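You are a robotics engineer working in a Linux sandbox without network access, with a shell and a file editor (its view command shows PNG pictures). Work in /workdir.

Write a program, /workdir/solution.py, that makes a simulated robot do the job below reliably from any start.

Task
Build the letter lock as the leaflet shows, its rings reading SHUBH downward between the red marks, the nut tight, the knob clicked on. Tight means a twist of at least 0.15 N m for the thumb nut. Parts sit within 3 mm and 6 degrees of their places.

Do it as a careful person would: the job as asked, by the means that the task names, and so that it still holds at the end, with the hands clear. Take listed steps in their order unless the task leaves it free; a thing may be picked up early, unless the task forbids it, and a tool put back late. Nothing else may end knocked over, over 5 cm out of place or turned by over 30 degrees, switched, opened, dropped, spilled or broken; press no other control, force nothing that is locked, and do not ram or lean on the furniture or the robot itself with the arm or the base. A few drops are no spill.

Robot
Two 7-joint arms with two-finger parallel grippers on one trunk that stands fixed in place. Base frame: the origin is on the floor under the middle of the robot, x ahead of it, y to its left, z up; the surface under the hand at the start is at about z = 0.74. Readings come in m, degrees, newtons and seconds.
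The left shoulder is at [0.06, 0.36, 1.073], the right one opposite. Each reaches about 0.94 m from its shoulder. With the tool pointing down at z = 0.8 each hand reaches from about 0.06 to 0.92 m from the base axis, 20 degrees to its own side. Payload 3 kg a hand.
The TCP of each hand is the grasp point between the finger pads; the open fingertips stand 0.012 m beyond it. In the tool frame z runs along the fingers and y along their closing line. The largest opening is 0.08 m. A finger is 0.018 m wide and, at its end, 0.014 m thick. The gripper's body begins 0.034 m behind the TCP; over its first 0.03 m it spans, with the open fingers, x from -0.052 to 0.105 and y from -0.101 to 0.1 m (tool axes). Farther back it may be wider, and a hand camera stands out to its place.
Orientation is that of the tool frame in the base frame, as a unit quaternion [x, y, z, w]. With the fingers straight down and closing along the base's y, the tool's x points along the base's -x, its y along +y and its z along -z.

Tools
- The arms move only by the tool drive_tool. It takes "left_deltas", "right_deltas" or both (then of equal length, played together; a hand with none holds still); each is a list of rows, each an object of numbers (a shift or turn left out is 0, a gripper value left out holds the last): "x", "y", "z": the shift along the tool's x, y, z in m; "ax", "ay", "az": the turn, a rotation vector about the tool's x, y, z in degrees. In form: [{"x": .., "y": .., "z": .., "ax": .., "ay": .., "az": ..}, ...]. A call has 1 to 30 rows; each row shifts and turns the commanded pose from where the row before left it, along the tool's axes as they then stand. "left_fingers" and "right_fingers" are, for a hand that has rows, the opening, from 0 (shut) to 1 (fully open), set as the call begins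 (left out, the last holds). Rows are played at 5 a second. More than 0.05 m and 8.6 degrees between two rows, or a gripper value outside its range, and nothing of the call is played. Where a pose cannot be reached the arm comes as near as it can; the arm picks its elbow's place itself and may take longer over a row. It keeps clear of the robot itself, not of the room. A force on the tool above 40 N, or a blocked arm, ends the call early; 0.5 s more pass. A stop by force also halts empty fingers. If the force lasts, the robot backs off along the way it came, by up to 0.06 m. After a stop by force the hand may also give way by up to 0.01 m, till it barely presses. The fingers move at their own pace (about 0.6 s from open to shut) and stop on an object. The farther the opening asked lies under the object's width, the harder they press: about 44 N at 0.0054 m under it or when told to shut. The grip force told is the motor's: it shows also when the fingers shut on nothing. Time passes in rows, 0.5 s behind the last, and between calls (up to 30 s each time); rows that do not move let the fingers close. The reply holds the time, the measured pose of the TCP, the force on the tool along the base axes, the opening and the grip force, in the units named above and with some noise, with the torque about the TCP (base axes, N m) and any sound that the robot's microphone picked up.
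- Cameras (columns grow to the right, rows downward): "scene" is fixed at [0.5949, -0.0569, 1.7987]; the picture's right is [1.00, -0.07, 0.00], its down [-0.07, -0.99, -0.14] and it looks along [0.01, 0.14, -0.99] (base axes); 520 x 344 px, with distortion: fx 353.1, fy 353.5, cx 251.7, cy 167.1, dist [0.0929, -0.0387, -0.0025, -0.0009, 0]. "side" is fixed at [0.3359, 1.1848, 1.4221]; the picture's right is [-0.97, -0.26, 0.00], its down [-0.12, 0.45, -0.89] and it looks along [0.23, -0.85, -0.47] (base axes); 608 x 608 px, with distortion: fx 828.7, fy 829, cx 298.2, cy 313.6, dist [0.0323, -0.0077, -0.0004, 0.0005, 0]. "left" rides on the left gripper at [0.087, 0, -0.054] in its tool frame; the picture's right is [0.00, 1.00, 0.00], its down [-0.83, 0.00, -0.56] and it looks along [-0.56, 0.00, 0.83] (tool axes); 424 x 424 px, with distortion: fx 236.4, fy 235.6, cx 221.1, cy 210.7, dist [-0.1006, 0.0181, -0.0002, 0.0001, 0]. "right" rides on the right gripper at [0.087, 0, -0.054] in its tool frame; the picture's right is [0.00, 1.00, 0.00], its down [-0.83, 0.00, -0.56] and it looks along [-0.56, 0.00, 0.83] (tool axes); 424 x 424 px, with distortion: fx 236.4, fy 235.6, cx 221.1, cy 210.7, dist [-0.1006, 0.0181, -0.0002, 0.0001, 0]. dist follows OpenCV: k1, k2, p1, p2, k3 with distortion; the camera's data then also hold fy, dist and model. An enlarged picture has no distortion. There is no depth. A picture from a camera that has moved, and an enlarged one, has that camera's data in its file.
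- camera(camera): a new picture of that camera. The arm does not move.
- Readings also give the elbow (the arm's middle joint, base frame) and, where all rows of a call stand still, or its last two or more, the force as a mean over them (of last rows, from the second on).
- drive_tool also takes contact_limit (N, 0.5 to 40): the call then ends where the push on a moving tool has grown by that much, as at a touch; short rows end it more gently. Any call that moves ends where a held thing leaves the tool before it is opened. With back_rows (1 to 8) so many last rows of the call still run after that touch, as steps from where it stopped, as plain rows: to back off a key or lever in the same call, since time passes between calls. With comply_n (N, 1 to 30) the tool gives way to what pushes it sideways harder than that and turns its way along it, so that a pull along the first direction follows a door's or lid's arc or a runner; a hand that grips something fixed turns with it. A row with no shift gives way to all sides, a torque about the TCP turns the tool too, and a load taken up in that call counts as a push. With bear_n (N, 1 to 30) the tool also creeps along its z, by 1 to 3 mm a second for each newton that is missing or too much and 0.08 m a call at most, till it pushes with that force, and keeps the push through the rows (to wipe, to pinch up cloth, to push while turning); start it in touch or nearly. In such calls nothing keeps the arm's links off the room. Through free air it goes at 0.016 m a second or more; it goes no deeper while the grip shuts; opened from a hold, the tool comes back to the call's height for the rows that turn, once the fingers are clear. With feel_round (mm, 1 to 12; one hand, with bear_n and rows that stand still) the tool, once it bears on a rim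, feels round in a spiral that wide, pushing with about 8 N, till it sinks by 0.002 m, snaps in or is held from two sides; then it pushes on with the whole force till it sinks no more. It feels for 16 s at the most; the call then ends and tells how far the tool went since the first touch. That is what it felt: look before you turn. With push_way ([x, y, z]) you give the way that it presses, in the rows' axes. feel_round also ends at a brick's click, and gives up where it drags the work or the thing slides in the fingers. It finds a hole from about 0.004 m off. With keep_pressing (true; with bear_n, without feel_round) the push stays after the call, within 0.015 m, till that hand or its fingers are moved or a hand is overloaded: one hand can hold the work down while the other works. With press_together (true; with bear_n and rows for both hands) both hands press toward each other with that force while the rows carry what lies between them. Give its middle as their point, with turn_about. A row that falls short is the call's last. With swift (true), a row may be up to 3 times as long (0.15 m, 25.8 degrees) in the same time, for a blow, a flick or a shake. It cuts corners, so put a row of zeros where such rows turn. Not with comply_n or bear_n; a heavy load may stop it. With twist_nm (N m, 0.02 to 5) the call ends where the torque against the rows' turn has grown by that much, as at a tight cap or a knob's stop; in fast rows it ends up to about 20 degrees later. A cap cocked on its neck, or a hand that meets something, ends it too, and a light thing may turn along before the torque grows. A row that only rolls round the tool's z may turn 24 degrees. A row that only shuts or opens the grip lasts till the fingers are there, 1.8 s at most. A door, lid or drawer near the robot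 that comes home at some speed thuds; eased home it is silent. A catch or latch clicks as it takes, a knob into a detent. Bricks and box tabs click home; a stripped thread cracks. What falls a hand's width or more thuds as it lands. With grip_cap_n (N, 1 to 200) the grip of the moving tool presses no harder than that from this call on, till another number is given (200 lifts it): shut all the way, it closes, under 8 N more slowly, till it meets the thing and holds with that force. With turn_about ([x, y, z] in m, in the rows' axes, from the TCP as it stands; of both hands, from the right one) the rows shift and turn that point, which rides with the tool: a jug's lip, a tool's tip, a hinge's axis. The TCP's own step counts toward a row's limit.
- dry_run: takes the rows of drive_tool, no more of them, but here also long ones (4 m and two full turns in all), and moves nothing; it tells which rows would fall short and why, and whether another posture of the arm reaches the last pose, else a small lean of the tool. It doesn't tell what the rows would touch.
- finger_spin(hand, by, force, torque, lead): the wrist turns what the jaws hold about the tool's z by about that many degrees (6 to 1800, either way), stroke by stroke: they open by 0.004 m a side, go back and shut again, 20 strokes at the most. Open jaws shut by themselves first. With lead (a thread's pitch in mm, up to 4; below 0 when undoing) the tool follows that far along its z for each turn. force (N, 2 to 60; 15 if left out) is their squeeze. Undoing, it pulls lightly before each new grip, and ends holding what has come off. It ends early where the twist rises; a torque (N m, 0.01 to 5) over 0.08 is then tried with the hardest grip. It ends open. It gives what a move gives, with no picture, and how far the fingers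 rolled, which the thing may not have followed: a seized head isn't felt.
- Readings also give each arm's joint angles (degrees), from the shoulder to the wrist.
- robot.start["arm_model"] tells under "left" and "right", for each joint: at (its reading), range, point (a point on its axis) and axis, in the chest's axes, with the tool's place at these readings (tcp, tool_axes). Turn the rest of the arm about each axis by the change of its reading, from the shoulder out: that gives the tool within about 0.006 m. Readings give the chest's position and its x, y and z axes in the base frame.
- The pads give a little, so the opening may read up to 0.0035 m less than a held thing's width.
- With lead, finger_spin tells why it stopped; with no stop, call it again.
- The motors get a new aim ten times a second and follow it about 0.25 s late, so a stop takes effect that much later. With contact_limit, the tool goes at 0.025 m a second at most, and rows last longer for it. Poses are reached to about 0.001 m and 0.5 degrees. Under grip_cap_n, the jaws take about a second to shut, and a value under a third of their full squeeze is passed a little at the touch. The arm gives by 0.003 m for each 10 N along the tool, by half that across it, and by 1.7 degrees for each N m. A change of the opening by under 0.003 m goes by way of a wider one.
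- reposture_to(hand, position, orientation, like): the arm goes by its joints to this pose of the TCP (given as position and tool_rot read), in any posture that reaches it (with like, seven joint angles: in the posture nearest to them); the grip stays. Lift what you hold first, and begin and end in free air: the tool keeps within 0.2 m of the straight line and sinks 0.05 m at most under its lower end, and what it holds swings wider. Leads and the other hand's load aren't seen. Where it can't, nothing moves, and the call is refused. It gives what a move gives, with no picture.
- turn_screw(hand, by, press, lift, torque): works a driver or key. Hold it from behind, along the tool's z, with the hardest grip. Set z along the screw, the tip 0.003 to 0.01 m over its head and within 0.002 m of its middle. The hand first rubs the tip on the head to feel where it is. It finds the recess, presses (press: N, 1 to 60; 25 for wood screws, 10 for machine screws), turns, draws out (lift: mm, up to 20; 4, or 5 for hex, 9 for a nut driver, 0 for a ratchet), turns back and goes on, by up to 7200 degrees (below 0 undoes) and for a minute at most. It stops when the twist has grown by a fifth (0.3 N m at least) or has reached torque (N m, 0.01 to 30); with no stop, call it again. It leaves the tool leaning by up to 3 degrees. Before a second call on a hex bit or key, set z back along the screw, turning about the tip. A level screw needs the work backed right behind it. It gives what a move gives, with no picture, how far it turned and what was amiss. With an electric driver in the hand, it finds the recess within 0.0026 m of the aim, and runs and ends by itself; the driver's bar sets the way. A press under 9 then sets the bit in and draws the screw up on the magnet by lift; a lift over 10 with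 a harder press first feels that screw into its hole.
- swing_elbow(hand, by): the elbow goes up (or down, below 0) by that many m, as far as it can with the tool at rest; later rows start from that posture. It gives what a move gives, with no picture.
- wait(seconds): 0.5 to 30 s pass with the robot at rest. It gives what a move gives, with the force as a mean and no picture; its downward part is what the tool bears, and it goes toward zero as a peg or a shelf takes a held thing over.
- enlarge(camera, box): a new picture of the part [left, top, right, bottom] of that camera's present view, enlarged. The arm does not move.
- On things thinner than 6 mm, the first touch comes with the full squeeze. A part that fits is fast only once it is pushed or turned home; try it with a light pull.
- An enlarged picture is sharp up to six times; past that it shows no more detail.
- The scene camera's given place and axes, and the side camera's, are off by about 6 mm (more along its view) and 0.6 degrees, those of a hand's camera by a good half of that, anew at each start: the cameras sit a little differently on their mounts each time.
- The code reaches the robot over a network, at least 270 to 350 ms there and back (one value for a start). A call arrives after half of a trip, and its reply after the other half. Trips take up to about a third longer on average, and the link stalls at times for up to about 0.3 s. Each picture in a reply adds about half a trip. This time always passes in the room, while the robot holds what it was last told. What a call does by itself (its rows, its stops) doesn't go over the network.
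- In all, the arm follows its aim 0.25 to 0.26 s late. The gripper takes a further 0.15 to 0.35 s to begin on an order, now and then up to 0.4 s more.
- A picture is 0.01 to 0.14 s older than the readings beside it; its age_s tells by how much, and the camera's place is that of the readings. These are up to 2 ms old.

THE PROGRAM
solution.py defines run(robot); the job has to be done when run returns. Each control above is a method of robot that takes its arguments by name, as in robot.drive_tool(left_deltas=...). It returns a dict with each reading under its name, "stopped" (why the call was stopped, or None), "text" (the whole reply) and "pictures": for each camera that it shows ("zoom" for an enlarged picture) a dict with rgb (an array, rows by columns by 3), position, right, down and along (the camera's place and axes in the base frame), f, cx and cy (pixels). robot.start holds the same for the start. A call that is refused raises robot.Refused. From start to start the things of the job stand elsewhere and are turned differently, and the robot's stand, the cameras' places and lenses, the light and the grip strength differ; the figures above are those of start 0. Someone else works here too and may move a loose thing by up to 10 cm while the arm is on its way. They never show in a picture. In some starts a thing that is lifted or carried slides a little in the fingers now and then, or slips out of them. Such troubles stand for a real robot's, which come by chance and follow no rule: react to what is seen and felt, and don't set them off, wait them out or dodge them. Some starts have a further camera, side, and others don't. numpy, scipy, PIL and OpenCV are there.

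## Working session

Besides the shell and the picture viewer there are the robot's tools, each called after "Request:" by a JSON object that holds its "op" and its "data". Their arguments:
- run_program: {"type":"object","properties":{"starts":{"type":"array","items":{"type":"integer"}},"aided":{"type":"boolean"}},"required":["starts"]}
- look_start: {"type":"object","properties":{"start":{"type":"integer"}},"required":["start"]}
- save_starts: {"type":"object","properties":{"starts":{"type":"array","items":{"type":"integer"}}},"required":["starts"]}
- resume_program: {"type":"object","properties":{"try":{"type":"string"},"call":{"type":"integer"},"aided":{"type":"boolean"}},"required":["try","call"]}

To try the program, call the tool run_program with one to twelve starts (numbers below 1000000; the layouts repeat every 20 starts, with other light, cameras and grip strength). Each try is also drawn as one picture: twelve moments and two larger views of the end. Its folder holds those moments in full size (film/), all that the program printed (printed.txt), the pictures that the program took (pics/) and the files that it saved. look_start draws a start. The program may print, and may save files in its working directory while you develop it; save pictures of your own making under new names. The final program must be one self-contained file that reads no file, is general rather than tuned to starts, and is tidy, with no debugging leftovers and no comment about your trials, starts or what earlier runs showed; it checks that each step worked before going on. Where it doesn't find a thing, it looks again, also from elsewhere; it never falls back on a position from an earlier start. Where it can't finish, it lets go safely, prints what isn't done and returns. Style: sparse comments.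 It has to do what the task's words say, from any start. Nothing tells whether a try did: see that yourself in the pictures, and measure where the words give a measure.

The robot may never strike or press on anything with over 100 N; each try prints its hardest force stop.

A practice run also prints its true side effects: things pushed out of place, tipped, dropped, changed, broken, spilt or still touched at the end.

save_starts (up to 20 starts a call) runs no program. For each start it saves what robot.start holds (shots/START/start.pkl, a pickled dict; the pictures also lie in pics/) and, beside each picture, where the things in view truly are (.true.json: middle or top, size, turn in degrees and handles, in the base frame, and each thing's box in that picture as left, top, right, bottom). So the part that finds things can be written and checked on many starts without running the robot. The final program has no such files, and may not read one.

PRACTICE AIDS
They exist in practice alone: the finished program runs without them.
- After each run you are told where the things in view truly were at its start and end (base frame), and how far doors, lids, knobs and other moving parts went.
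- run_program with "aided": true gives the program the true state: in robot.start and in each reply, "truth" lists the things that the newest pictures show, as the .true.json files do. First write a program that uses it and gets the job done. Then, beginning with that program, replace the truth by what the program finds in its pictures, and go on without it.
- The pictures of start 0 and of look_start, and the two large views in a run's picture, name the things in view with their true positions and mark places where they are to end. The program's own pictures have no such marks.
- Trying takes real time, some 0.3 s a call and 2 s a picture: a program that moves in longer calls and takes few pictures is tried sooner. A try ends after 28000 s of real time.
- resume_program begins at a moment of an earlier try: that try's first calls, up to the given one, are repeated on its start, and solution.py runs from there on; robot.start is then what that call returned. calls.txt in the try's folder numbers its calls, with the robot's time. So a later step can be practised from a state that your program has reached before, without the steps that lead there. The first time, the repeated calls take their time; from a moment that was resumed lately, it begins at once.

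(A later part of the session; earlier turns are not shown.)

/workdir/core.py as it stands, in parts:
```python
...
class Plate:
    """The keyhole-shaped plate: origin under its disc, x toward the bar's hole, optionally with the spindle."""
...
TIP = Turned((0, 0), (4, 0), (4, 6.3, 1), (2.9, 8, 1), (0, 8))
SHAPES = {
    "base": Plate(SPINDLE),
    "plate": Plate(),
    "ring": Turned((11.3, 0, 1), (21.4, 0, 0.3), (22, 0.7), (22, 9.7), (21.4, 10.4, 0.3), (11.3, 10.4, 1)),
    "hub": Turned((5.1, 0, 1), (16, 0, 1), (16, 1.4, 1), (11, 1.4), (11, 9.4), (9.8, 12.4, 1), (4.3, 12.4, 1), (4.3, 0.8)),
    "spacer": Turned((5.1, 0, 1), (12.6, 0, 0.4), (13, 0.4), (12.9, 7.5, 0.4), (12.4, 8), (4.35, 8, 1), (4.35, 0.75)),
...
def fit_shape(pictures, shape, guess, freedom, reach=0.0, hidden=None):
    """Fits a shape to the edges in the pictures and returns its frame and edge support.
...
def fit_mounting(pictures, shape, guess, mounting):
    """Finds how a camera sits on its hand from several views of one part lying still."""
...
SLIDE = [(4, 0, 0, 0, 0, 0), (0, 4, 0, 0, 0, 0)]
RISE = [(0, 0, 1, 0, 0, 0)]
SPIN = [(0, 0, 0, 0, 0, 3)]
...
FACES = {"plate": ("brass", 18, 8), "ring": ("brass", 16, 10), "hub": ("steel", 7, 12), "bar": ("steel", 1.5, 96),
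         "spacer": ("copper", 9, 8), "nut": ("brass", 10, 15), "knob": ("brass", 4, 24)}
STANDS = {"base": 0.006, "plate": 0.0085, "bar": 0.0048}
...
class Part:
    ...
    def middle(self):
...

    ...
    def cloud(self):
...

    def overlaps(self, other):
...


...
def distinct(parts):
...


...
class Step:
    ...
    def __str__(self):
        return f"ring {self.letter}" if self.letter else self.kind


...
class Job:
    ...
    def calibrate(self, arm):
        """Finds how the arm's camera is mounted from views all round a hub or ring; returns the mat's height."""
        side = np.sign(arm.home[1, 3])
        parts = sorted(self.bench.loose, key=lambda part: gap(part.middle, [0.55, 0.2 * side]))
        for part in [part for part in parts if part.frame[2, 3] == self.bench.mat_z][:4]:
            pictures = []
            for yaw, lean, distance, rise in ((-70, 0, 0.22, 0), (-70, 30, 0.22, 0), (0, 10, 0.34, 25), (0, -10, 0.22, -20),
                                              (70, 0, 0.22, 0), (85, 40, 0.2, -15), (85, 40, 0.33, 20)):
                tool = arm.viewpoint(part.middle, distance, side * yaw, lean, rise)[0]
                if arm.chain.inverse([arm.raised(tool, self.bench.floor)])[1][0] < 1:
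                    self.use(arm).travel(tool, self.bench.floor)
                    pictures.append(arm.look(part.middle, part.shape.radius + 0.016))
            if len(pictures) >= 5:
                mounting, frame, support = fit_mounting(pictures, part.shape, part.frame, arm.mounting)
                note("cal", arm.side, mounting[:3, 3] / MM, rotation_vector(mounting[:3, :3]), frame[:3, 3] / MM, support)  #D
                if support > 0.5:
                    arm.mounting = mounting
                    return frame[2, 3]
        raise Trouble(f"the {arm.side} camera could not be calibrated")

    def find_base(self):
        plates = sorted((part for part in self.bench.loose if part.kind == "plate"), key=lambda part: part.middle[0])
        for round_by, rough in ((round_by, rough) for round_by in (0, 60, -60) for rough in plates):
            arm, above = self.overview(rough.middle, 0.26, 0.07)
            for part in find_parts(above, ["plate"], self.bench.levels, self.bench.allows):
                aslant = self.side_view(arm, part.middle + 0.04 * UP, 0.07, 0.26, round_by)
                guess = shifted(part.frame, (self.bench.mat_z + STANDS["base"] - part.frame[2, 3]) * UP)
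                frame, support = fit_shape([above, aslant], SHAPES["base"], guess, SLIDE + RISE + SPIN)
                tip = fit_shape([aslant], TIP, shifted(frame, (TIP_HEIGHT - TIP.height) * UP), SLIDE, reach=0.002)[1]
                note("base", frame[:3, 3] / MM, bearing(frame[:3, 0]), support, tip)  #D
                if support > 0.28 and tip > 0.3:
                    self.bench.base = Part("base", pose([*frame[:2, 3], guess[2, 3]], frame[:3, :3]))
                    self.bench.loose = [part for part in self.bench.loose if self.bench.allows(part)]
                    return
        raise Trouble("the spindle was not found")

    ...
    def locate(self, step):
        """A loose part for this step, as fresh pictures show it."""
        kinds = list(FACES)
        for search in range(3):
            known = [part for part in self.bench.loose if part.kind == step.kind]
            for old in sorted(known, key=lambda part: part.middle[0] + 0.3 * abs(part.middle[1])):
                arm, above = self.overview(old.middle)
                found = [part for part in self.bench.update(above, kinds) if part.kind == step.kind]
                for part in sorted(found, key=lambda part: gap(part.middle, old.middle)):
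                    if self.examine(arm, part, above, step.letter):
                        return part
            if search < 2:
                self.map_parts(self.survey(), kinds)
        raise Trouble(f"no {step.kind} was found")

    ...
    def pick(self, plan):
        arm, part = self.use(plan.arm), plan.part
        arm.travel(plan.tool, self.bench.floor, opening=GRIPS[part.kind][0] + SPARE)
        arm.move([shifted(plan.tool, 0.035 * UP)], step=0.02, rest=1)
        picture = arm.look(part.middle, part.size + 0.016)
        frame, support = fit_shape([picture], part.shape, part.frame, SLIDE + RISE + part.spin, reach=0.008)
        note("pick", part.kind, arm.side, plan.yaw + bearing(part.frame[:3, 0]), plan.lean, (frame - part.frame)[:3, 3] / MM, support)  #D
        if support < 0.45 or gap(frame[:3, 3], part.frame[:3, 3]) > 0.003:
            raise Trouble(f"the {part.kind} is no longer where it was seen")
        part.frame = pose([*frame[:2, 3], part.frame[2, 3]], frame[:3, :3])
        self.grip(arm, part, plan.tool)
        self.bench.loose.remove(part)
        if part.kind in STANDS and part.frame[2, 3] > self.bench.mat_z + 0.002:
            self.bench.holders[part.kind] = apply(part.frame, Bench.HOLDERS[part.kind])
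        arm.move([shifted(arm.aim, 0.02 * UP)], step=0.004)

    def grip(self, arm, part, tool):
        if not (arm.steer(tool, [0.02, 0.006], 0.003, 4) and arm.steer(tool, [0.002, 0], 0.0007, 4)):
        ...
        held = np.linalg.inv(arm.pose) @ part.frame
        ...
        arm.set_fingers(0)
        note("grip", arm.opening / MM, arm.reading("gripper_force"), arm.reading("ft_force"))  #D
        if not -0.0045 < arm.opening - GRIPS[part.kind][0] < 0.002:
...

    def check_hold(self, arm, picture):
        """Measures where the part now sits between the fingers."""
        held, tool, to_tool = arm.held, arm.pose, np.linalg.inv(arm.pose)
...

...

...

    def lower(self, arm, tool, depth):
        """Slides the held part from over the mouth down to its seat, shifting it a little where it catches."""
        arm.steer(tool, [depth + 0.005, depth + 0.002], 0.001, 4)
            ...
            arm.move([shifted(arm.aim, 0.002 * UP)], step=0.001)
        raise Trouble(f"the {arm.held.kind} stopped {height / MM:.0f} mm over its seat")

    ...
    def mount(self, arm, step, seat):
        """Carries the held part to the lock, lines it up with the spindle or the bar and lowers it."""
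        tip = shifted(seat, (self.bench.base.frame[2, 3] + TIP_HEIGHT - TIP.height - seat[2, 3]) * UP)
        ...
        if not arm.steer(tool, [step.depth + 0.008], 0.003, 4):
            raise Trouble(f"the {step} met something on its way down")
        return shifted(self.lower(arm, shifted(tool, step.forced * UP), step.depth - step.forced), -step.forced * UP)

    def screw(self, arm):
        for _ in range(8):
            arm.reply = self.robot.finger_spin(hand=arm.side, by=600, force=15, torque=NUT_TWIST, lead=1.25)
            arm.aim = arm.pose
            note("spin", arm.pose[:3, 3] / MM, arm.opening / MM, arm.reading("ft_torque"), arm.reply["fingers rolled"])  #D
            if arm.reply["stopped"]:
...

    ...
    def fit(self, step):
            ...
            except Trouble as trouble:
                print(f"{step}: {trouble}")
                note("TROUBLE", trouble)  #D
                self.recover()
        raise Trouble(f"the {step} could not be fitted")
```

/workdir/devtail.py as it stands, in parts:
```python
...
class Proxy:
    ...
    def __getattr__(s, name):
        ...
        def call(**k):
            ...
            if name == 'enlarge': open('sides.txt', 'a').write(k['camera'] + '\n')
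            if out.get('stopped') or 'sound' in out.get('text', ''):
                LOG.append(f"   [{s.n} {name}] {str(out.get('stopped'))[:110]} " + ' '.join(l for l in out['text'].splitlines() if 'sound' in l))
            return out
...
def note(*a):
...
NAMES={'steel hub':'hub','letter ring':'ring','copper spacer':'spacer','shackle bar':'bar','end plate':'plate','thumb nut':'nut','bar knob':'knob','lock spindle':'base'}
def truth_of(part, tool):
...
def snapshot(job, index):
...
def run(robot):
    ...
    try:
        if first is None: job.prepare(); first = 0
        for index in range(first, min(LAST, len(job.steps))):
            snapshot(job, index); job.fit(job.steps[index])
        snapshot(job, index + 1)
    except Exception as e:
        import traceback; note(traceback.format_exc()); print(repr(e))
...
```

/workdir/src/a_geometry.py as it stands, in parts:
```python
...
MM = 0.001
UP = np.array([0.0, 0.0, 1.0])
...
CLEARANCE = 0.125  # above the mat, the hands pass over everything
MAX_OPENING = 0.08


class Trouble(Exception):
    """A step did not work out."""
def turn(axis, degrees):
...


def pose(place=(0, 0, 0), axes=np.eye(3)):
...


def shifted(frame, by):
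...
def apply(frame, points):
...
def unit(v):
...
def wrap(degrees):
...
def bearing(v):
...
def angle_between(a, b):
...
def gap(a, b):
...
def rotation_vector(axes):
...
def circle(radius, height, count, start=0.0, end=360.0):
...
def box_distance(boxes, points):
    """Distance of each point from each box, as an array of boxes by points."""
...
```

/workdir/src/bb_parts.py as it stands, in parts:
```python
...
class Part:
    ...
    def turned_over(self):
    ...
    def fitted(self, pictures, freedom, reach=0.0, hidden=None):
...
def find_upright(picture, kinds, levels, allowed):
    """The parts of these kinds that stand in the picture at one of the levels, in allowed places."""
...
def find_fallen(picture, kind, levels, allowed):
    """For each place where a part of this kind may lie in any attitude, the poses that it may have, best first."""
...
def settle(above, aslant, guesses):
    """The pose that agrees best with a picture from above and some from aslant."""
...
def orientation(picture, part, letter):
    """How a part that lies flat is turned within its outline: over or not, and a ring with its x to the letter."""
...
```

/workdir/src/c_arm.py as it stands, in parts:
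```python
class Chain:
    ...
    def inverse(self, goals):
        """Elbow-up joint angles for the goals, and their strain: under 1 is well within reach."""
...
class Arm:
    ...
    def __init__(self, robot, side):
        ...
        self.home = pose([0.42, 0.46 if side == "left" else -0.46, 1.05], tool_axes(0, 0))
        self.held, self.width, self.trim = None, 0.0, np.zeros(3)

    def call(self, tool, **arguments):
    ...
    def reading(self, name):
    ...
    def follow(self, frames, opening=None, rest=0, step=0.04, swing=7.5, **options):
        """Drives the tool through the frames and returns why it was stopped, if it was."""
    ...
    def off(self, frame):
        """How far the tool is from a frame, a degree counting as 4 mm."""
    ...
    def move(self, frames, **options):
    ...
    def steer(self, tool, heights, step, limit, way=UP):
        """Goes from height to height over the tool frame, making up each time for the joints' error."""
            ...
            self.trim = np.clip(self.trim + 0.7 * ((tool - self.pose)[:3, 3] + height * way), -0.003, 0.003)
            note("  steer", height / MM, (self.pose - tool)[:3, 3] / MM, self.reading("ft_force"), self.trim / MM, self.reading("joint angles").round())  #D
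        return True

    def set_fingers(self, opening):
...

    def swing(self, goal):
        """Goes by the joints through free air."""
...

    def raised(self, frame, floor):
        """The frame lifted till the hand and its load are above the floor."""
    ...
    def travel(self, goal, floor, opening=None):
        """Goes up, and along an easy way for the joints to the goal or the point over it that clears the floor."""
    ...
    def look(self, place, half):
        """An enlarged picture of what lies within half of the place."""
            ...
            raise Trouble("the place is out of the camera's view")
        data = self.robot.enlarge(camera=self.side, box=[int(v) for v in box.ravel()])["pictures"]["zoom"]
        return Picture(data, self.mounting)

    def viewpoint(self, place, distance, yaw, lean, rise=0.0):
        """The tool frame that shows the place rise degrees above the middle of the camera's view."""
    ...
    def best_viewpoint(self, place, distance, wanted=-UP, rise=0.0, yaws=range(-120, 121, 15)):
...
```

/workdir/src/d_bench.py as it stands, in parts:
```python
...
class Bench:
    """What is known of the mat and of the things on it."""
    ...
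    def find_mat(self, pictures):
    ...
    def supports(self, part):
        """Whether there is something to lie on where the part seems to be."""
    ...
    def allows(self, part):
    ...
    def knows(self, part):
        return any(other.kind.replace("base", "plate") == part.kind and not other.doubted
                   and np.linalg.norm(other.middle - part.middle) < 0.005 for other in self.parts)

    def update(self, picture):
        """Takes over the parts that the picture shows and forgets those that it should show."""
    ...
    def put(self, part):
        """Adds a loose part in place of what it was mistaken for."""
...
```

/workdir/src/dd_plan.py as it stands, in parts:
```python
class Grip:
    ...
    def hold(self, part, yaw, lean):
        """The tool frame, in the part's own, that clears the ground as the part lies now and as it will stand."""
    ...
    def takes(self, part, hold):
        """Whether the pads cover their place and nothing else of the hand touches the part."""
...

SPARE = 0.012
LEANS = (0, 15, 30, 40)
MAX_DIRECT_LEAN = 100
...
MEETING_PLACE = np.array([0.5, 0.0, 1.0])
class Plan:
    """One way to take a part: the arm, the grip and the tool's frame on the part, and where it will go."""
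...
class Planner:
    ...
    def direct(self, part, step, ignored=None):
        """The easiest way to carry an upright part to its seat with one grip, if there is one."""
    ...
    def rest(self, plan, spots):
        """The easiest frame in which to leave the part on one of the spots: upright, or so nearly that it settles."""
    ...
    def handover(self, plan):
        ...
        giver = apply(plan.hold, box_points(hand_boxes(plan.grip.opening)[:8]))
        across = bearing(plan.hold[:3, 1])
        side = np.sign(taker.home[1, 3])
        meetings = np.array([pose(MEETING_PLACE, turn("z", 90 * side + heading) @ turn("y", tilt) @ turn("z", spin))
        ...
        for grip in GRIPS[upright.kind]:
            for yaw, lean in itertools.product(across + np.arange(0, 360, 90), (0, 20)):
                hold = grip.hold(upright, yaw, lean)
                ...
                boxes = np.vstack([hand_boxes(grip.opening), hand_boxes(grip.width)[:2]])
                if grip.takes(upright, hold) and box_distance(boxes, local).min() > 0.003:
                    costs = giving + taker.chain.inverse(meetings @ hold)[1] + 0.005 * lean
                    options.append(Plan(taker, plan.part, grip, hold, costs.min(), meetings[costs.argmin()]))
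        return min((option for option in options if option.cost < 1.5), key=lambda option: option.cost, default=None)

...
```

```bash
cd /workdir && python3 - <<'P'
s=open('src/dd_plan.py').read()
s=s.replace('''        across = bearing(plan.hold[:3, 1])
''','').replace("itertools.product(across + np.arange(0, 360, 90), (0, 20))","itertools.product((yaw for yaw in grip.yaws if yaw % 10 == 0), (0, 20))")
s=s.replace('''                if grip.takes(upright, hold) and box_distance(boxes, local).min() > 0.003:
                    costs = giving + taker.chain.inverse(meetings @ hold)[1] + 0.005 * lean
''','''                room = box_distance(boxes, local).min()
                if room > 0.003 and grip.takes(upright, hold):
                    costs = giving + taker.chain.inverse(meetings @ hold)[1] + 0.005 * lean + 80 * max(0.006 - room, 0)
''')
open('src/dd_plan.py','w').write(s)
s=open('src/c_arm.py').read()
s=s.replace("self.held, self.width, self.trim = None, 0.0, np.zeros(3)","self.held, self.grip, self.trim = None, None, np.zeros(3)")
s=s.replace('''    def swing(self, goal):''','''    def let_go(self):
        self.held = None
        if self.reading("gripper_force") > 5:
            self.set_fingers(self.opening + SPARE + 0.001)

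    def swing(self, goal):''')
s=s.replace('''        data = self.robot.enlarge(camera=self.side, box=[int(v) for v in box.ravel()])["pictures"]["zoom"]
''','''        data = self.robot.enlarge(camera=self.side, box=[int(v) for v in box.ravel()])["pictures"]["zoom"]
''')
open('src/c_arm.py','w').write(s)
s=open('src/dd_plan.py').read()
s=s.replace("SPARE = 0.012\n","")
open('src/dd_plan.py','w').write(s)
s=open('src/a_geometry.py').read()
s=s.replace("MAX_OPENING = 0.08\n","MAX_OPENING = 0.08\nSPARE = 0.012  # how much wider than a part the fingers open\n")
open('src/a_geometry.py','w').write(s)
s=open('src/d_bench.py').read()
s=s.replace('''== part.kind and not other.doubted
''','''== part.kind and not other.doubted and other.tilt < 3
''')
open('src/d_bench.py','w').write(s)
P
cat > src/e_job.py <<'P'
WORD = "SHUBH"
NUT_TWIST = 0.25
THREAD_PITCH = 1.25
TIP_HEIGHT = 0.097
LETTER_TOLERANCE = 2.5
ATTEMPTS = 12
MAT_SURVEY = (0.55, 0.78), (0.42, 0.21, 0.0, -0.21, -0.42)
TABLE_SURVEY = (0.36, 0.59, 0.8), (0.54, 0.32, 0.11, -0.11, -0.32, -0.54)


class Step:
    """A part's seat on the base, the height at which it starts to enter, and the last stretch that takes force."""

    def __init__(self, kind, height, mouth=TIP_HEIGHT, along=0.0, letter=None, leans=LEANS, forced=0.0):
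        self.kind, self.letter, self.leans, self.depth, self.forced = kind, letter, leans, mouth - height, forced
        self.seat = pose([along, 0, height], turn("z", -90 if letter else 0))

    def __str__(self):
        return f"ring {self.letter}" if self.letter else self.kind


def leaflet():
    steps = []
    for level, letter in enumerate(reversed(WORD)):
        foot = Plate.height + level * SHAPES["hub"].height
        steps += [Step("hub", foot), Step("ring", foot + 0.0014, foot + SHAPES["hub"].height, letter=letter)]
    return steps + [Step("spacer", 0.07), Step("bar", 0.001, 0.008, Plate.span), Step("plate", 0.078),
                    Step("nut", 0.086, leans=(0,), forced=0.008), Step("knob", 0.087, along=Plate.span, forced=0.003)]


class Lookout:
    """Moves the hand cameras about to find the parts."""

    def __init__(self, bench, arms):
        self.bench, self.arms, self.active = bench, arms, arms[0]

    def use(self, arm):
        """Sends all arms but this one out of the way."""
        self.active = arm or self.active
        for other in self.arms:
            if other is not arm and other.off(other.home) > 0.02:
                other.travel(other.home, self.bench.floor)
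        return arm

    def overview(self, place, distance=0.30, half=0.125, **options):
        arm = self.use(min(self.arms, key=lambda arm: gap(place, arm.chain.points[0])))
        arm.travel(arm.best_viewpoint(place, distance, rise=8, **options), self.bench.floor)
        return arm, arm.look(place, half)

    def side_view(self, arm, place, half, round_by=0, distance=0.19):
        wanted = unit(turn("z", round_by) @ unit((place - arm.chain.points[0]) * [1, 1, 0]) - UP)
        self.use(arm).travel(arm.best_viewpoint(place, distance, wanted, rise=-10), self.bench.floor)
        return arm.look(place, half)

    def survey(self, xs, ys):
        return [self.overview(np.array([x, y, self.bench.mat_z]), 0.34, 0.15, yaws=(-90, 0, 90))
                for row, y in enumerate(ys) for x in (xs[::-1] if row % 2 else xs)]

    def map_parts(self, views, kinds=FACES):
        self.bench.loose = distinct([part for _, picture in views
                                     for part in find_upright(picture, kinds, self.bench.levels, self.bench.allows)])
        note("map", " ".join(f"{p.kind[:2]}{p.support * 100:.0f}" for p in sorted(self.bench.loose, key=lambda p: p.kind)))  #D

    def calibrate(self, arm):
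        """Finds how the arm's camera is mounted from views all round a hub or ring; returns the mat's height."""
        side = np.sign(arm.home[1, 3])
        parts = sorted(self.bench.loose, key=lambda part: gap(part.middle, [0.55, 0.2 * side]))
        for part in [part for part in parts if part.frame[2, 3] == self.bench.mat_z][:4]:
            pictures = []
            for yaw, lean, distance, rise in ((-70, 0, 0.22, 0), (-70, 30, 0.22, 0), (0, 10, 0.34, 25),
                                              (0, -10, 0.22, -20), (70, 0, 0.22, 0), (85, 40, 0.2, -15),
                                              (85, 40, 0.33, 20)):
                tool = arm.viewpoint(part.middle, distance, side * yaw, lean, rise)[0]
                if arm.chain.inverse([arm.raised(tool, self.bench.floor)])[1][0] < 1:
                    self.use(arm).travel(tool, self.bench.floor)
                    pictures.append(arm.look(part.middle, part.shape.radius + 0.016))
            if len(pictures) >= 5:
                mounting, frame, support = fit_mounting(pictures, part.shape, part.frame, arm.mounting)
                note("cal", arm.side, mounting[:3, 3] / MM, rotation_vector(mounting[:3, :3]), frame[:3, 3] / MM, support)  #D
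                if support > 0.5:
                    arm.mounting = mounting
                    return frame[2, 3]
        raise Trouble(f"the {arm.side} camera could not be calibrated")

    def find_base(self):
        plates = sorted((part for part in self.bench.loose if part.kind == "plate"), key=lambda part: part.middle[0])
        for round_by, rough in itertools.product((0, 60, -60), plates):
            arm, above = self.overview(rough.middle, 0.26, 0.07)
            for part in find_upright(above, ["plate"], self.bench.levels, self.bench.allows):
                aslant = self.side_view(arm, part.middle + 0.04 * UP, 0.07, round_by, 0.26)
                guess = shifted(part.frame, (self.bench.mat_z + STANDS["base"] - part.frame[2, 3]) * UP)
                frame, support = fit_shape([above, aslant], SHAPES["base"], guess, SLIDE + RISE + SPIN)
                tip = fit_shape([aslant], TIP, shifted(frame, (TIP_HEIGHT - TIP.height) * UP), SLIDE, 0.002)[1]
                note("base", frame[:3, 3] / MM, bearing(frame[:3, 0]), support, tip)  #D
                if support > 0.33 and tip > 0.33:
                    self.bench.base = Part("base", pose([*frame[:2, 3], guess[2, 3]], frame[:3, :3]))
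                    self.bench.loose = [part for part in self.bench.loose if self.bench.allows(part)]
                    return
        raise Trouble("the spindle was not found")

    def prepare(self, survey):
        self.use(None)
        views = self.survey(*survey)
        self.bench.find_mat([picture for _, picture in views])
        self.map_parts(views, ["ring", "hub"])
        self.bench.mat_z = min(self.calibrate(arm) for arm in self.arms[::-1])
        for arm, picture in views:
            picture.mount(arm.mounting)
        self.map_parts(views)
        self.find_base()

    def locate(self, step, astray):
        """A loose part for this step, as fresh pictures show it; one that went astray near that place comes first."""
        part = self.find_astray(step, [self.overview(astray)]) if astray is not None else None
        part = part or self.find_known(step)
        for survey in (MAT_SURVEY, TABLE_SURVEY):
            if not part:
                views = self.survey(*survey)
                self.map_parts(views)
                part = self.find_known(step) or self.find_astray(step, views)
        if not part:
            raise Trouble(f"no {step.kind} was found")
        return part

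    def find_known(self, step):
        def rank(part):
            by_lock = gap(part.middle, self.bench.base.middle) < 0.085
            return part.middle[0] + 0.3 * abs(part.middle[1]) - 2 * min(part.clarity, 0.85) - 0.2 * by_lock

        for old in sorted((part for part in self.bench.loose if part.kind == step.kind), key=rank):
            arm, above = self.overview(old.middle)
            found = [part for part in self.bench.update(above) if part.kind == step.kind]
            for part in sorted(found, key=lambda part: gap(part.middle, old.middle)):
                seen = self.examine(arm, part, above, step.letter)
                if seen:
                    return seen
                part.doubted = True
        return None

    def find_astray(self, step, views):
        bench, places = self.bench, []
        levels = bench.levels + [part.cloud[:, 2].max() for part in bench.built[-1:]]
        for arm, above in views:
            for guesses in find_fallen(above, step.kind, levels, lambda part: bench.supports(part) and not bench.knows(part)):
                taken = any(other.overlaps(guesses[0]) and not other.doubted for other in bench.parts)
                places.append((guesses[0].clarity * (0.7 if taken else 1), arm, above, guesses))
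        for merit, arm, above, guesses in sorted(places, key=lambda place: -place[0])[:3 + len(views) // 2]:
            aslant = [self.side_view(arm, guesses[0].middle, guesses[0].size + 0.025, angle) for angle in (-50, 50)]
            part = settle(above, aslant, guesses)
            note("astray", step.kind, merit, part.middle / MM, "tilt", part.tilt, part.clarity, bench.knows(part))  #D
            show(aslant[0], [(part.shape, part.frame)])  #D
            if part.clarity > 0.62 and not bench.knows(part):
                if part.tilt > 4:
                    return bench.put(part)
                level = Part(part.kind, pose(part.frame[:3, 3], turn("z", bearing(part.frame[:3, 0]))))
                seen = self.examine(arm, level, above, step.letter)
                if seen:
                    return seen
        return None

    def examine(self, arm, part, above, letter):
        """Confirms a part that lies flat from the side and finds what it stands on and how it is turned."""
        freedom, bench = SLIDE + RISE + part.spin, self.bench
        for round_by in (0, 55):
            aslant = self.side_view(arm, part.middle, part.size + 0.014, round_by)
            seen = part.fitted([aslant], freedom, 0.009)
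            change = orientation(aslant, seen, letter) if seen.clarity > 0.4 else None
            if change is not None:
                seen = Part(part.kind, seen.frame @ change).fitted([aslant], freedom)
            note("examine", part.kind, seen.frame[:3, 3] / MM, seen.clarity, "tilt", seen.tilt)  #D
            show(aslant, [(part.shape, seen.frame)])  #D
            if change is not None and seen.clarity > 0.65:
                seen = Part(part.kind, part.frame @ change).fitted([above, aslant], freedom, 0.009)
                drops = np.array(bench.levels + [bench.mat_z + STANDS.get(part.kind, 0)]) - seen.bottom
                if np.abs(drops).min() < 0.003:
                    seen.frame = shifted(seen.frame, drops[np.abs(drops).argmin()] * UP)
                return bench.put(seen)
        return None

    def seated(self, step):
        """The step's part if it is on its seat or just over it, a ring with its x to its letter."""
        seat = Part(step.kind, shifted(self.bench.base.frame @ step.seat, step.forced / 2 * UP))
        freedom = [(1, 0, 0, 0, 0, 0), (0, 1, 0, 0, 0, 0), (0, 0, 0.3 + step.forced / MM, 0, 0, 0)] + seat.spin
        for round_by in (0, 55):
            picture = self.side_view(self.active, seat.middle, seat.size + 0.014, round_by)
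            part = seat.fitted([picture], freedom, 0.003 + step.forced / 2)
            note("seated", (part.frame - self.bench.base.frame @ step.seat)[:3, 3] / MM, part.clarity)  #D
            show(picture, [(part.shape, part.frame)])  #D
            if part.clarity > 0.55 and gap(part.middle, seat.middle) < 0.0035:
                change = orientation(picture, part, step.letter) if step.letter else np.eye(4)
                if change is not None and change[2, 2] > 0:
                    place = seat.frame[:3, 3] + (part.frame - seat.frame)[2, 3] * UP * bool(step.forced)
                    return Part(step.kind, pose(place, (part.frame @ change)[:3, :3]))
        return None


class Job:
    def __init__(self, robot):
        self.bench, self.arms = Bench(), [Arm(robot, "left"), Arm(robot, "right")]
        self.lookout, self.planner = Lookout(self.bench, self.arms), Planner(self.bench, self.arms)
        self.steps = leaflet()
        self.source, self.astray = None, None

    def take(self, plan):
        arm, part, across = self.lookout.use(plan.arm), plan.part, plan.tool[:3, 1]
        way = unit(UP - across[2] * across)
        arm.travel(shifted(plan.tool, 0.035 * way), self.bench.floor, opening=plan.grip.opening)
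        arm.move([shifted(plan.tool, 0.035 * way)], step=0.02, rest=1)
        seen = part.fitted([arm.look(part.middle, part.size + 0.016)], SLIDE + RISE + part.spin, 0.008)
        note("pick", part.kind, arm.side, bearing(-plan.tool[:3, 0]), plan.lean, (seen.frame - part.frame)[:3, 3] / MM, seen.clarity, "cost", plan.cost)  #D
        if seen.clarity < 0.45 or gap(seen.middle, part.middle) > 0.003:
            raise Trouble(f"the {part.kind} is no longer where it was seen")
        part.frame = pose([*seen.frame[:2, 3], part.frame[2, 3]], seen.frame[:3, :3])
        self.planner.failed.append(plan.tool)
        self.grip(plan, part.frame, way)
        self.planner.failed.pop()
        self.bench.loose.remove(part)
        self.source = part.frame
        if part.kind in STANDS and part.bottom > self.bench.mat_z + 0.002 and part.tilt < 3:
            self.bench.holders[part.kind] = apply(part.frame, Bench.HOLDERS[part.kind])

    @staticmethod
    def grip(plan, frame, way):
        arm, kind, tool = plan.arm, plan.part.kind, frame @ plan.hold
        if not (arm.steer(tool, [0.02, 0.006], 0.003, 4, way) and arm.steer(tool, [0.002, 0], 0.0007, 4, way)):
            if (arm.pose - tool)[:3, 3] @ way > 0.002:
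                raise Trouble(f"the fingers met something on their way to the {kind}")
            arm.move([shifted(arm.aim, 0.0007 * way)])
        held = np.linalg.inv(arm.pose) @ frame
        held[1, 3] = 0
        arm.set_fingers(0)
        note("grip", arm.opening / MM, arm.reading("gripper_force"), arm.reading("ft_force"))  #D
        if not -0.0045 < arm.opening - plan.grip.width < 0.002:
            raise Trouble(f"the grip on the {kind} failed")
        arm.held, arm.grip = Part(kind, held), plan.grip

    def lift(self, arm):
        arm.move([shifted(arm.aim, 0.02 * UP)], step=0.004)

    def release(self, arm):
        arm.let_go()
        arm.move([shifted(arm.aim, 0.015 * UP)], step=0.005)

    def put_down(self, arm, goal):
        part, tool = Part(arm.held.kind, goal, arm.held.support), goal @ np.linalg.inv(arm.held.frame)
        arm.travel(tool, self.bench.floor)
        arm.move([shifted(tool, 0.03 * UP)], step=0.02)
        if arm.steer(tool, [0.005], 0.003, 4):
            arm.steer(tool, [-0.006], 0.0005, 2.5)
        note("put", goal[:3, 3] / MM, part.tilt, (arm.pose - tool)[:3, 3] / MM)  #D
        self.release(arm)
        self.astray = part.middle if part.tilt > 20 else None
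        self.bench.put(Part(part.kind, goal, PLAIN_SUPPORT[part.kind]))

    def hand_over(self, giver, plan):
        """Turns the part over by passing it to the other hand."""
        taker = plan.arm
        giver.travel(giver.home, self.bench.floor)
        try:
            giver.swing(plan.goal @ np.linalg.inv(giver.held.frame))
            frame = giver.pose @ giver.held.frame
            way = -(frame @ plan.hold)[:3, 2]
            taker.set_fingers(plan.grip.opening)
            taker.swing(shifted(frame @ plan.hold, 0.1 * way))
            self.grip(plan, frame, way)
            giver.let_go()
        finally:
            for arm in sorted(self.arms, key=lambda arm: bool(arm.held)):
                if not arm.held:
                    arm.let_go()
                if gap(arm.pose[:3, 3], MEETING_PLACE) < 0.15:
                    arm.follow([arm.aim @ pose(-0.06 * UP)], step=0.01)
                    arm.swing(arm.home)

    def relay(self, part, step):
        """Moves a part to a free spot and leaves it upright there."""
        spots = self.planner.spots(part, step)
        plans = self.planner.relay(part, spots)
        self.take(plans[0])
        self.lift(plans[0].arm)
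        if len(plans) > 1:
            self.hand_over(plans[0].arm, plans[1])
        self.put_down(self.lookout.use(plans[-1].arm), self.planner.rest(plans[-1], spots))

    @staticmethod
    def check_hold(arm, picture):
        """Measures where the part now sits between the fingers."""
        tool, to_tool = arm.pose, np.linalg.inv(arm.pose)
        expected = Part(arm.held.kind, tool @ arm.held.frame)

        def behind_hand(points):
            x, y, z = apply(to_tool, points).T
            return (np.abs(y) > arm.grip.width / 2 - 0.001) & (np.abs(x + 0.008) < 0.022) | (z < -0.026 - 0.39 * x)

        part = expected.fitted([picture], SLIDE, 0.002, behind_hand)
        note("hold", (part.frame - expected.frame)[:3, 3] / MM, part.clarity, arm.opening / MM, truth_of(expected, tool))  #D
        show(picture, [(part.shape, part.frame)])  #D
        if part.clarity < 0.6 or gap(part.middle, expected.middle) > 0.002:
            x, y, z = tool[:3, :3].T
            freedom = [(*(3 * x), 0, 0, 0), (*(0.5 * y), 0, 0, 0), (*(2 * z), 0, 0, 0), (0, 0, 0, *(2 * y))]
            slid = expected.fitted([picture], freedom, 0.008, behind_hand)
            note("SLID", (slid.frame - expected.frame)[:3, 3] / MM, rotation_vector(slid.frame[:3, :3] @ expected.frame[:3, :3].T), slid.clarity)  #D
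            show(picture, [(part.shape, slid.frame)])  #D
            part = slid if slid.clarity > part.clarity + 0.1 else part
        if part.clarity < 0.42:
            raise Trouble(f"the {part.kind} has shifted in the fingers")
        arm.held.frame = to_tool @ part.frame

    @staticmethod
    def lower(arm, tool, depth):
        """Slides the held part from over the mouth down to its seat, shifting it a little where it catches."""
        arm.steer(tool, [depth + 0.005, depth + 0.002], 0.001, 4)
        slow = np.arange(depth - 0.001, max(depth - 0.014, 0.002), -0.003)
        fast = np.linspace(depth - 0.013, 0.003, int(depth / 0.025) + 2)[1:] if depth > 0.017 else []
        for aside in [np.zeros(3), *circle(0.0008, 0, 4), *circle(0.0016, 0, 7)]:
            aimed, height = shifted(tool, aside), arm.pose[2, 3] - tool[2, 3]
            if (arm.steer(aimed, [h for h in slow if h < height], 0.0005, 4)
                    and arm.steer(aimed, [h for h in fast if h < height], 0.002, 6)):
                arm.steer(aimed, [-0.008], 0.0004, 2.5)
            height = arm.pose[2, 3] - tool[2, 3]
            note("lower", (arm.pose - tool)[:3, 3] / MM, arm.reading("ft_force"))  #D
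            if height < 0.004:
                return
            arm.move([shifted(arm.aim, 0.002 * UP)], step=0.001)
        raise Trouble(f"the {arm.held.kind} stopped {height / MM:.0f} mm over its seat")

    def mount(self, arm, step, seat):
        """Carries the held part to the lock, lines it up with the spindle or the bar and lowers it."""
        tip = shifted(seat, (self.bench.base.frame[2, 3] + TIP_HEIGHT - TIP.height - seat[2, 3]) * UP)
        tool = seat @ np.linalg.inv(arm.held.frame)
        back = -unit(tool[:3, 0] * [1, 1, 0]) * (arm.held.shape.radius + 0.012)
        arm.travel(shifted(tool, back), tip[2, 3] + 0.022)
        picture = arm.look(apply(arm.pose, arm.held.middle) - 0.25 * back, arm.held.size + 0.022)
        self.check_hold(arm, picture)
        if step.kind not in ("bar", "plate"):
            frame, support = fit_shape([picture], TIP, tip, SLIDE, 0.002)
            note("tip", (frame - tip)[:3, 3] / MM, support)  #D
            if support > 0.5 and gap(frame[:3, 3], tip[:3, 3]) < 0.003:
                seat = shifted(seat, frame[:3, 3] - tip[:3, 3])
                self.bench.base.frame = shifted(self.bench.base.frame, frame[:3, 3] - tip[:3, 3])
        tool = shifted(seat, step.forced * UP) @ np.linalg.inv(arm.held.frame)
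        arm.move([shifted(tool, (arm.aim[2, 3] - tool[2, 3]) * UP)], step=0.01)
        if not arm.steer(tool, [step.depth - step.forced + 0.008], 0.003, 4):
            raise Trouble(f"the {step} met something on its way down")
        self.lower(arm, tool, step.depth - step.forced)

    @staticmethod
    def screw(arm):
        """Runs the nut down till it resists the twist twice in a row."""
        arm.held, stops = None, 0
        for _ in range(12):
            stopped = arm.call("finger_spin", hand=arm.side, by=360, force=15, torque=NUT_TWIST, lead=THREAD_PITCH)
            arm.aim = arm.pose
            note("spin", arm.pose[:3, 3] / MM, arm.opening / MM, arm.reply["fingers rolled"], arm.reply["strokes"], arm.reply.get("heard"))  #D
            stops = stops + 1 if "torque asked for" in (stopped or "") else 0
            if stops == 2:
                return
        raise Trouble("the nut does not get tight")

    @staticmethod
    def click(arm):
        """Presses the knob on till it holds against a light pull."""
        for force in (8, 16, 26):
            arm.follow([shifted(arm.aim, -0.008 * UP)], step=0.0005, contact_limit=force)
            home = arm.pose[2, 3]
            note("click", arm.pose[:3, 3] / MM, arm.reply.get("heard"))  #D
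            resisted = arm.follow([shifted(arm.aim, 0.004 * UP)], step=0.0004, contact_limit=2.5)
            note("pull", arm.pose[:3, 3] / MM, bool(resisted), arm.reply.get("heard"))  #D
            if resisted and not arm.lost and arm.pose[2, 3] < home + 0.0015:
                arm.follow([shifted(arm.aim, -0.004 * UP)], step=0.0005, contact_limit=4)
                return
        raise Trouble("the knob does not click on")

    def advance(self, step, part, on_seat):
        """Mounts and fastens the part, or else moves it to where that can be done; tells which it did."""
        plan = self.planner.direct(part, step) if part.tilt < 3 else None
        self.astray = part.middle if on_seat or part.tilt >= 3 else None
        if not plan:
            self.relay(part, step)
            return False
        self.take(plan)
        if not (on_seat and step.forced):
            self.lift(plan.arm)
            self.mount(plan.arm, step, plan.goal)
        self.astray = plan.goal[:3, 3]
        if step.kind == "nut":
            self.screw(plan.arm)
        if step.kind == "knob":
            self.click(plan.arm)
        self.release(plan.arm)
        return True

    def recover(self, step):
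        """Leaves both hands empty, with whatever they held set down."""
        for arm in self.arms:
            if arm.held and not arm.lost:
                stuck = arm.follow([arm.raised(arm.aim, self.bench.floor)], step=0.004, contact_limit=8)
                if not stuck:
                    plan = Plan(arm, arm.held, arm.grip, np.linalg.inv(arm.held.frame), 0)
                    goal = self.planner.rest(plan, self.planner.spots(arm.held, step))
                    self.put_down(arm, self.source if goal is None else goal)
            if arm.held:
                self.astray = np.r_[arm.pose[:2, 3], self.bench.mat_z]
            arm.let_go()

    def fit(self, step):
        tried = mounted = troubled = False
        for _ in range(ATTEMPTS):
            try:
                if troubled:
                    self.recover(step)
                troubled, part = False, self.lookout.seated(step) if tried else None
                seat = self.bench.base.frame @ step.seat
                if part and step.letter:  #D
                    note("letter", wrap(bearing(part.frame[:3, 0]) - bearing(seat[:3, 0])))  #D
                if part and self.is_done(step, part, seat, mounted):
                    self.bench.built.append(Part(step.kind, seat))
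                    self.astray = None
                    return
                tried, mounted = True, False
                mounted = self.advance(step, self.bench.put(part) if part else self.lookout.locate(step, self.astray), bool(part))
            except Trouble as trouble:
                print(f"{step}: {trouble}")
                note("TROUBLE", trouble)  #D
                troubled = True
        raise Trouble(f"the {step} could not be fitted")

    @staticmethod
    def is_done(step, part, seat, mounted):
        if step.forced:
            return mounted and part.frame[2, 3] < seat[2, 3] + 0.003
        return not step.letter or angle_between(part.frame[:3, 0], seat[:3, 0]) < LETTER_TOLERANCE


P
python3 - <<'P'
s=open('/workdir/devtail.py').read()
s=s.replace("job.prepare()","job.lookout.prepare(MAT_SURVEY)").replace("if out.get('stopped') or 'sound' in out.get('text', ''):","if out.get('stopped') or out.get('heard'):").replace("""+ ' '.join(l for l in out['text'].splitlines() if 'sound' in l))""","""+ ('HEARD ' + str(out['heard']) if out.get('heard') else ''))""")
s=s.replace("        snapshot(job, index + 1)\n","        snapshot(job, index + 1); job.lookout.use(None)\n")
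open('/workdir/devtail.py','w').write(s)
P
./mk.sh 15
cat > t_plan.py <<'P'
from dev import *
import core,json
core.note=lambda *a:None
class R: pass
def setup(s):
    r=R();r.start=pickle.load(open(f'shots/{s}/start.pkl','rb'));j=Job(r);b=j.bench
    T=json.load(open(f'shots/{s}/pics/000_scene.true.json'))['things'];P=[]
    for t in T:
        k=NAMES[t['name']];f=pose(np.r_[t['centre'][:2],t['foot_top_z'][0]+.0005*(t['foot_top_z'][0]>.75)],turn('z',t['yaw']))
        if k in('base','plate'): f=f@pose([-.018,0,0])
        p=Part(k,f);P.append(p.turned_over() if t['tilt']>90 else p)
    b.base=[p for p in P if p.kind=='base'][0];b.loose=[p for p in P if p.kind!='base']
    b.mat=pose(np.r_[b.base.middle[:2]+[.02,.003],0]);b.mat_half=np.array([.153,.423])
    return j,b
def show(pl): return f"{pl.arm.side[0]}{pl.lean},{bearing(-pl.tool[:3,0]):.0f} {pl.cost:.1f}"
def one(s):
    j,b=setup(s);out=[];t0=time.time();Q=j.planner
    for st in j.steps:
        seat=b.base.frame@st.seat
        p=min([p for p in b.loose if p.kind==st.kind],key=lambda part: part.middle[0] + 0.3 * abs(part.middle[1]))
        pl=Q.direct(p,st) if p.tilt<3 else None;txt=''
        if not pl:
            try: sp=Q.spots(p,st);pls=Q.relay(p,sp)
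            except Trouble as e: out.append(f'{st} FAIL');b.loose.remove(p);continue
            txt='[relay '+' > '.join(map(show,pls))+']';p.frame=Q.rest(pls[-1],sp);txt+=f'tilt {p.tilt:.0f}';p.frame=pose(p.frame[:3,3],turn('z',bearing(p.frame[:3,0])));pl=Q.direct(p,st)
            if not pl: out.append(f'{st} {txt} FAIL2');b.loose.remove(p);continue
        res=wrap(bearing(pl.goal[:3,0])-bearing(seat[:3,0]))
        if txt or pl.cost>9 or (st.letter and abs(res)>1): out.append(f"{st.kind[:2]}{txt}:{show(pl)}"+(f"({res:.0f})" if st.letter else ''))
        b.loose.remove(p);b.built.append(Part(st.kind,pl.goal))
        if p.kind in Bench.HOLDERS: b.holders[p.kind]=apply(p.frame,Bench.HOLDERS[p.kind])
    return f"{s} {time.time()-t0:.0f}s "+' | '.join(out)
if __name__=='__main__':
    from multiprocessing import Pool
    for l in Pool(2).imap(one,map(int,sys.argv[1:])): print(l)
P
export OMP_NUM_THREADS=1; time python3 t_plan.py $(seq 0 19)
```

```text
1603 solution.py
0 13s sp[relay l-155,6 1.2 > r0,86 0.0]tilt 0:l15,-35 3.4
1 8s pl:l40,90 12.3
2 7s 
3 13s sp[relay r-30,-4 8.2]tilt 0:r15,70 3.7
4 8s 
5 6s 
6 7s 
7 6s 
8 10s nu[relay r20,170 3.3]tilt 0:l0,35 4.2
9 6s 
10 8s 
11 7s 
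12 5s pl:l40,90 12.2
13 8s 
14 8s 
15 7s 
16 7s 
17 7s 
18 8s 
19 19s sp[relay r180,0 2.1 > l0,-100 0.0]tilt 0:r0,-20 4.3 | pl[relay l-30,-60 4.9]tilt 0:l30,70 8.2
real	1m31.187s
user	2m46.459s
sys	0m0.499s
```

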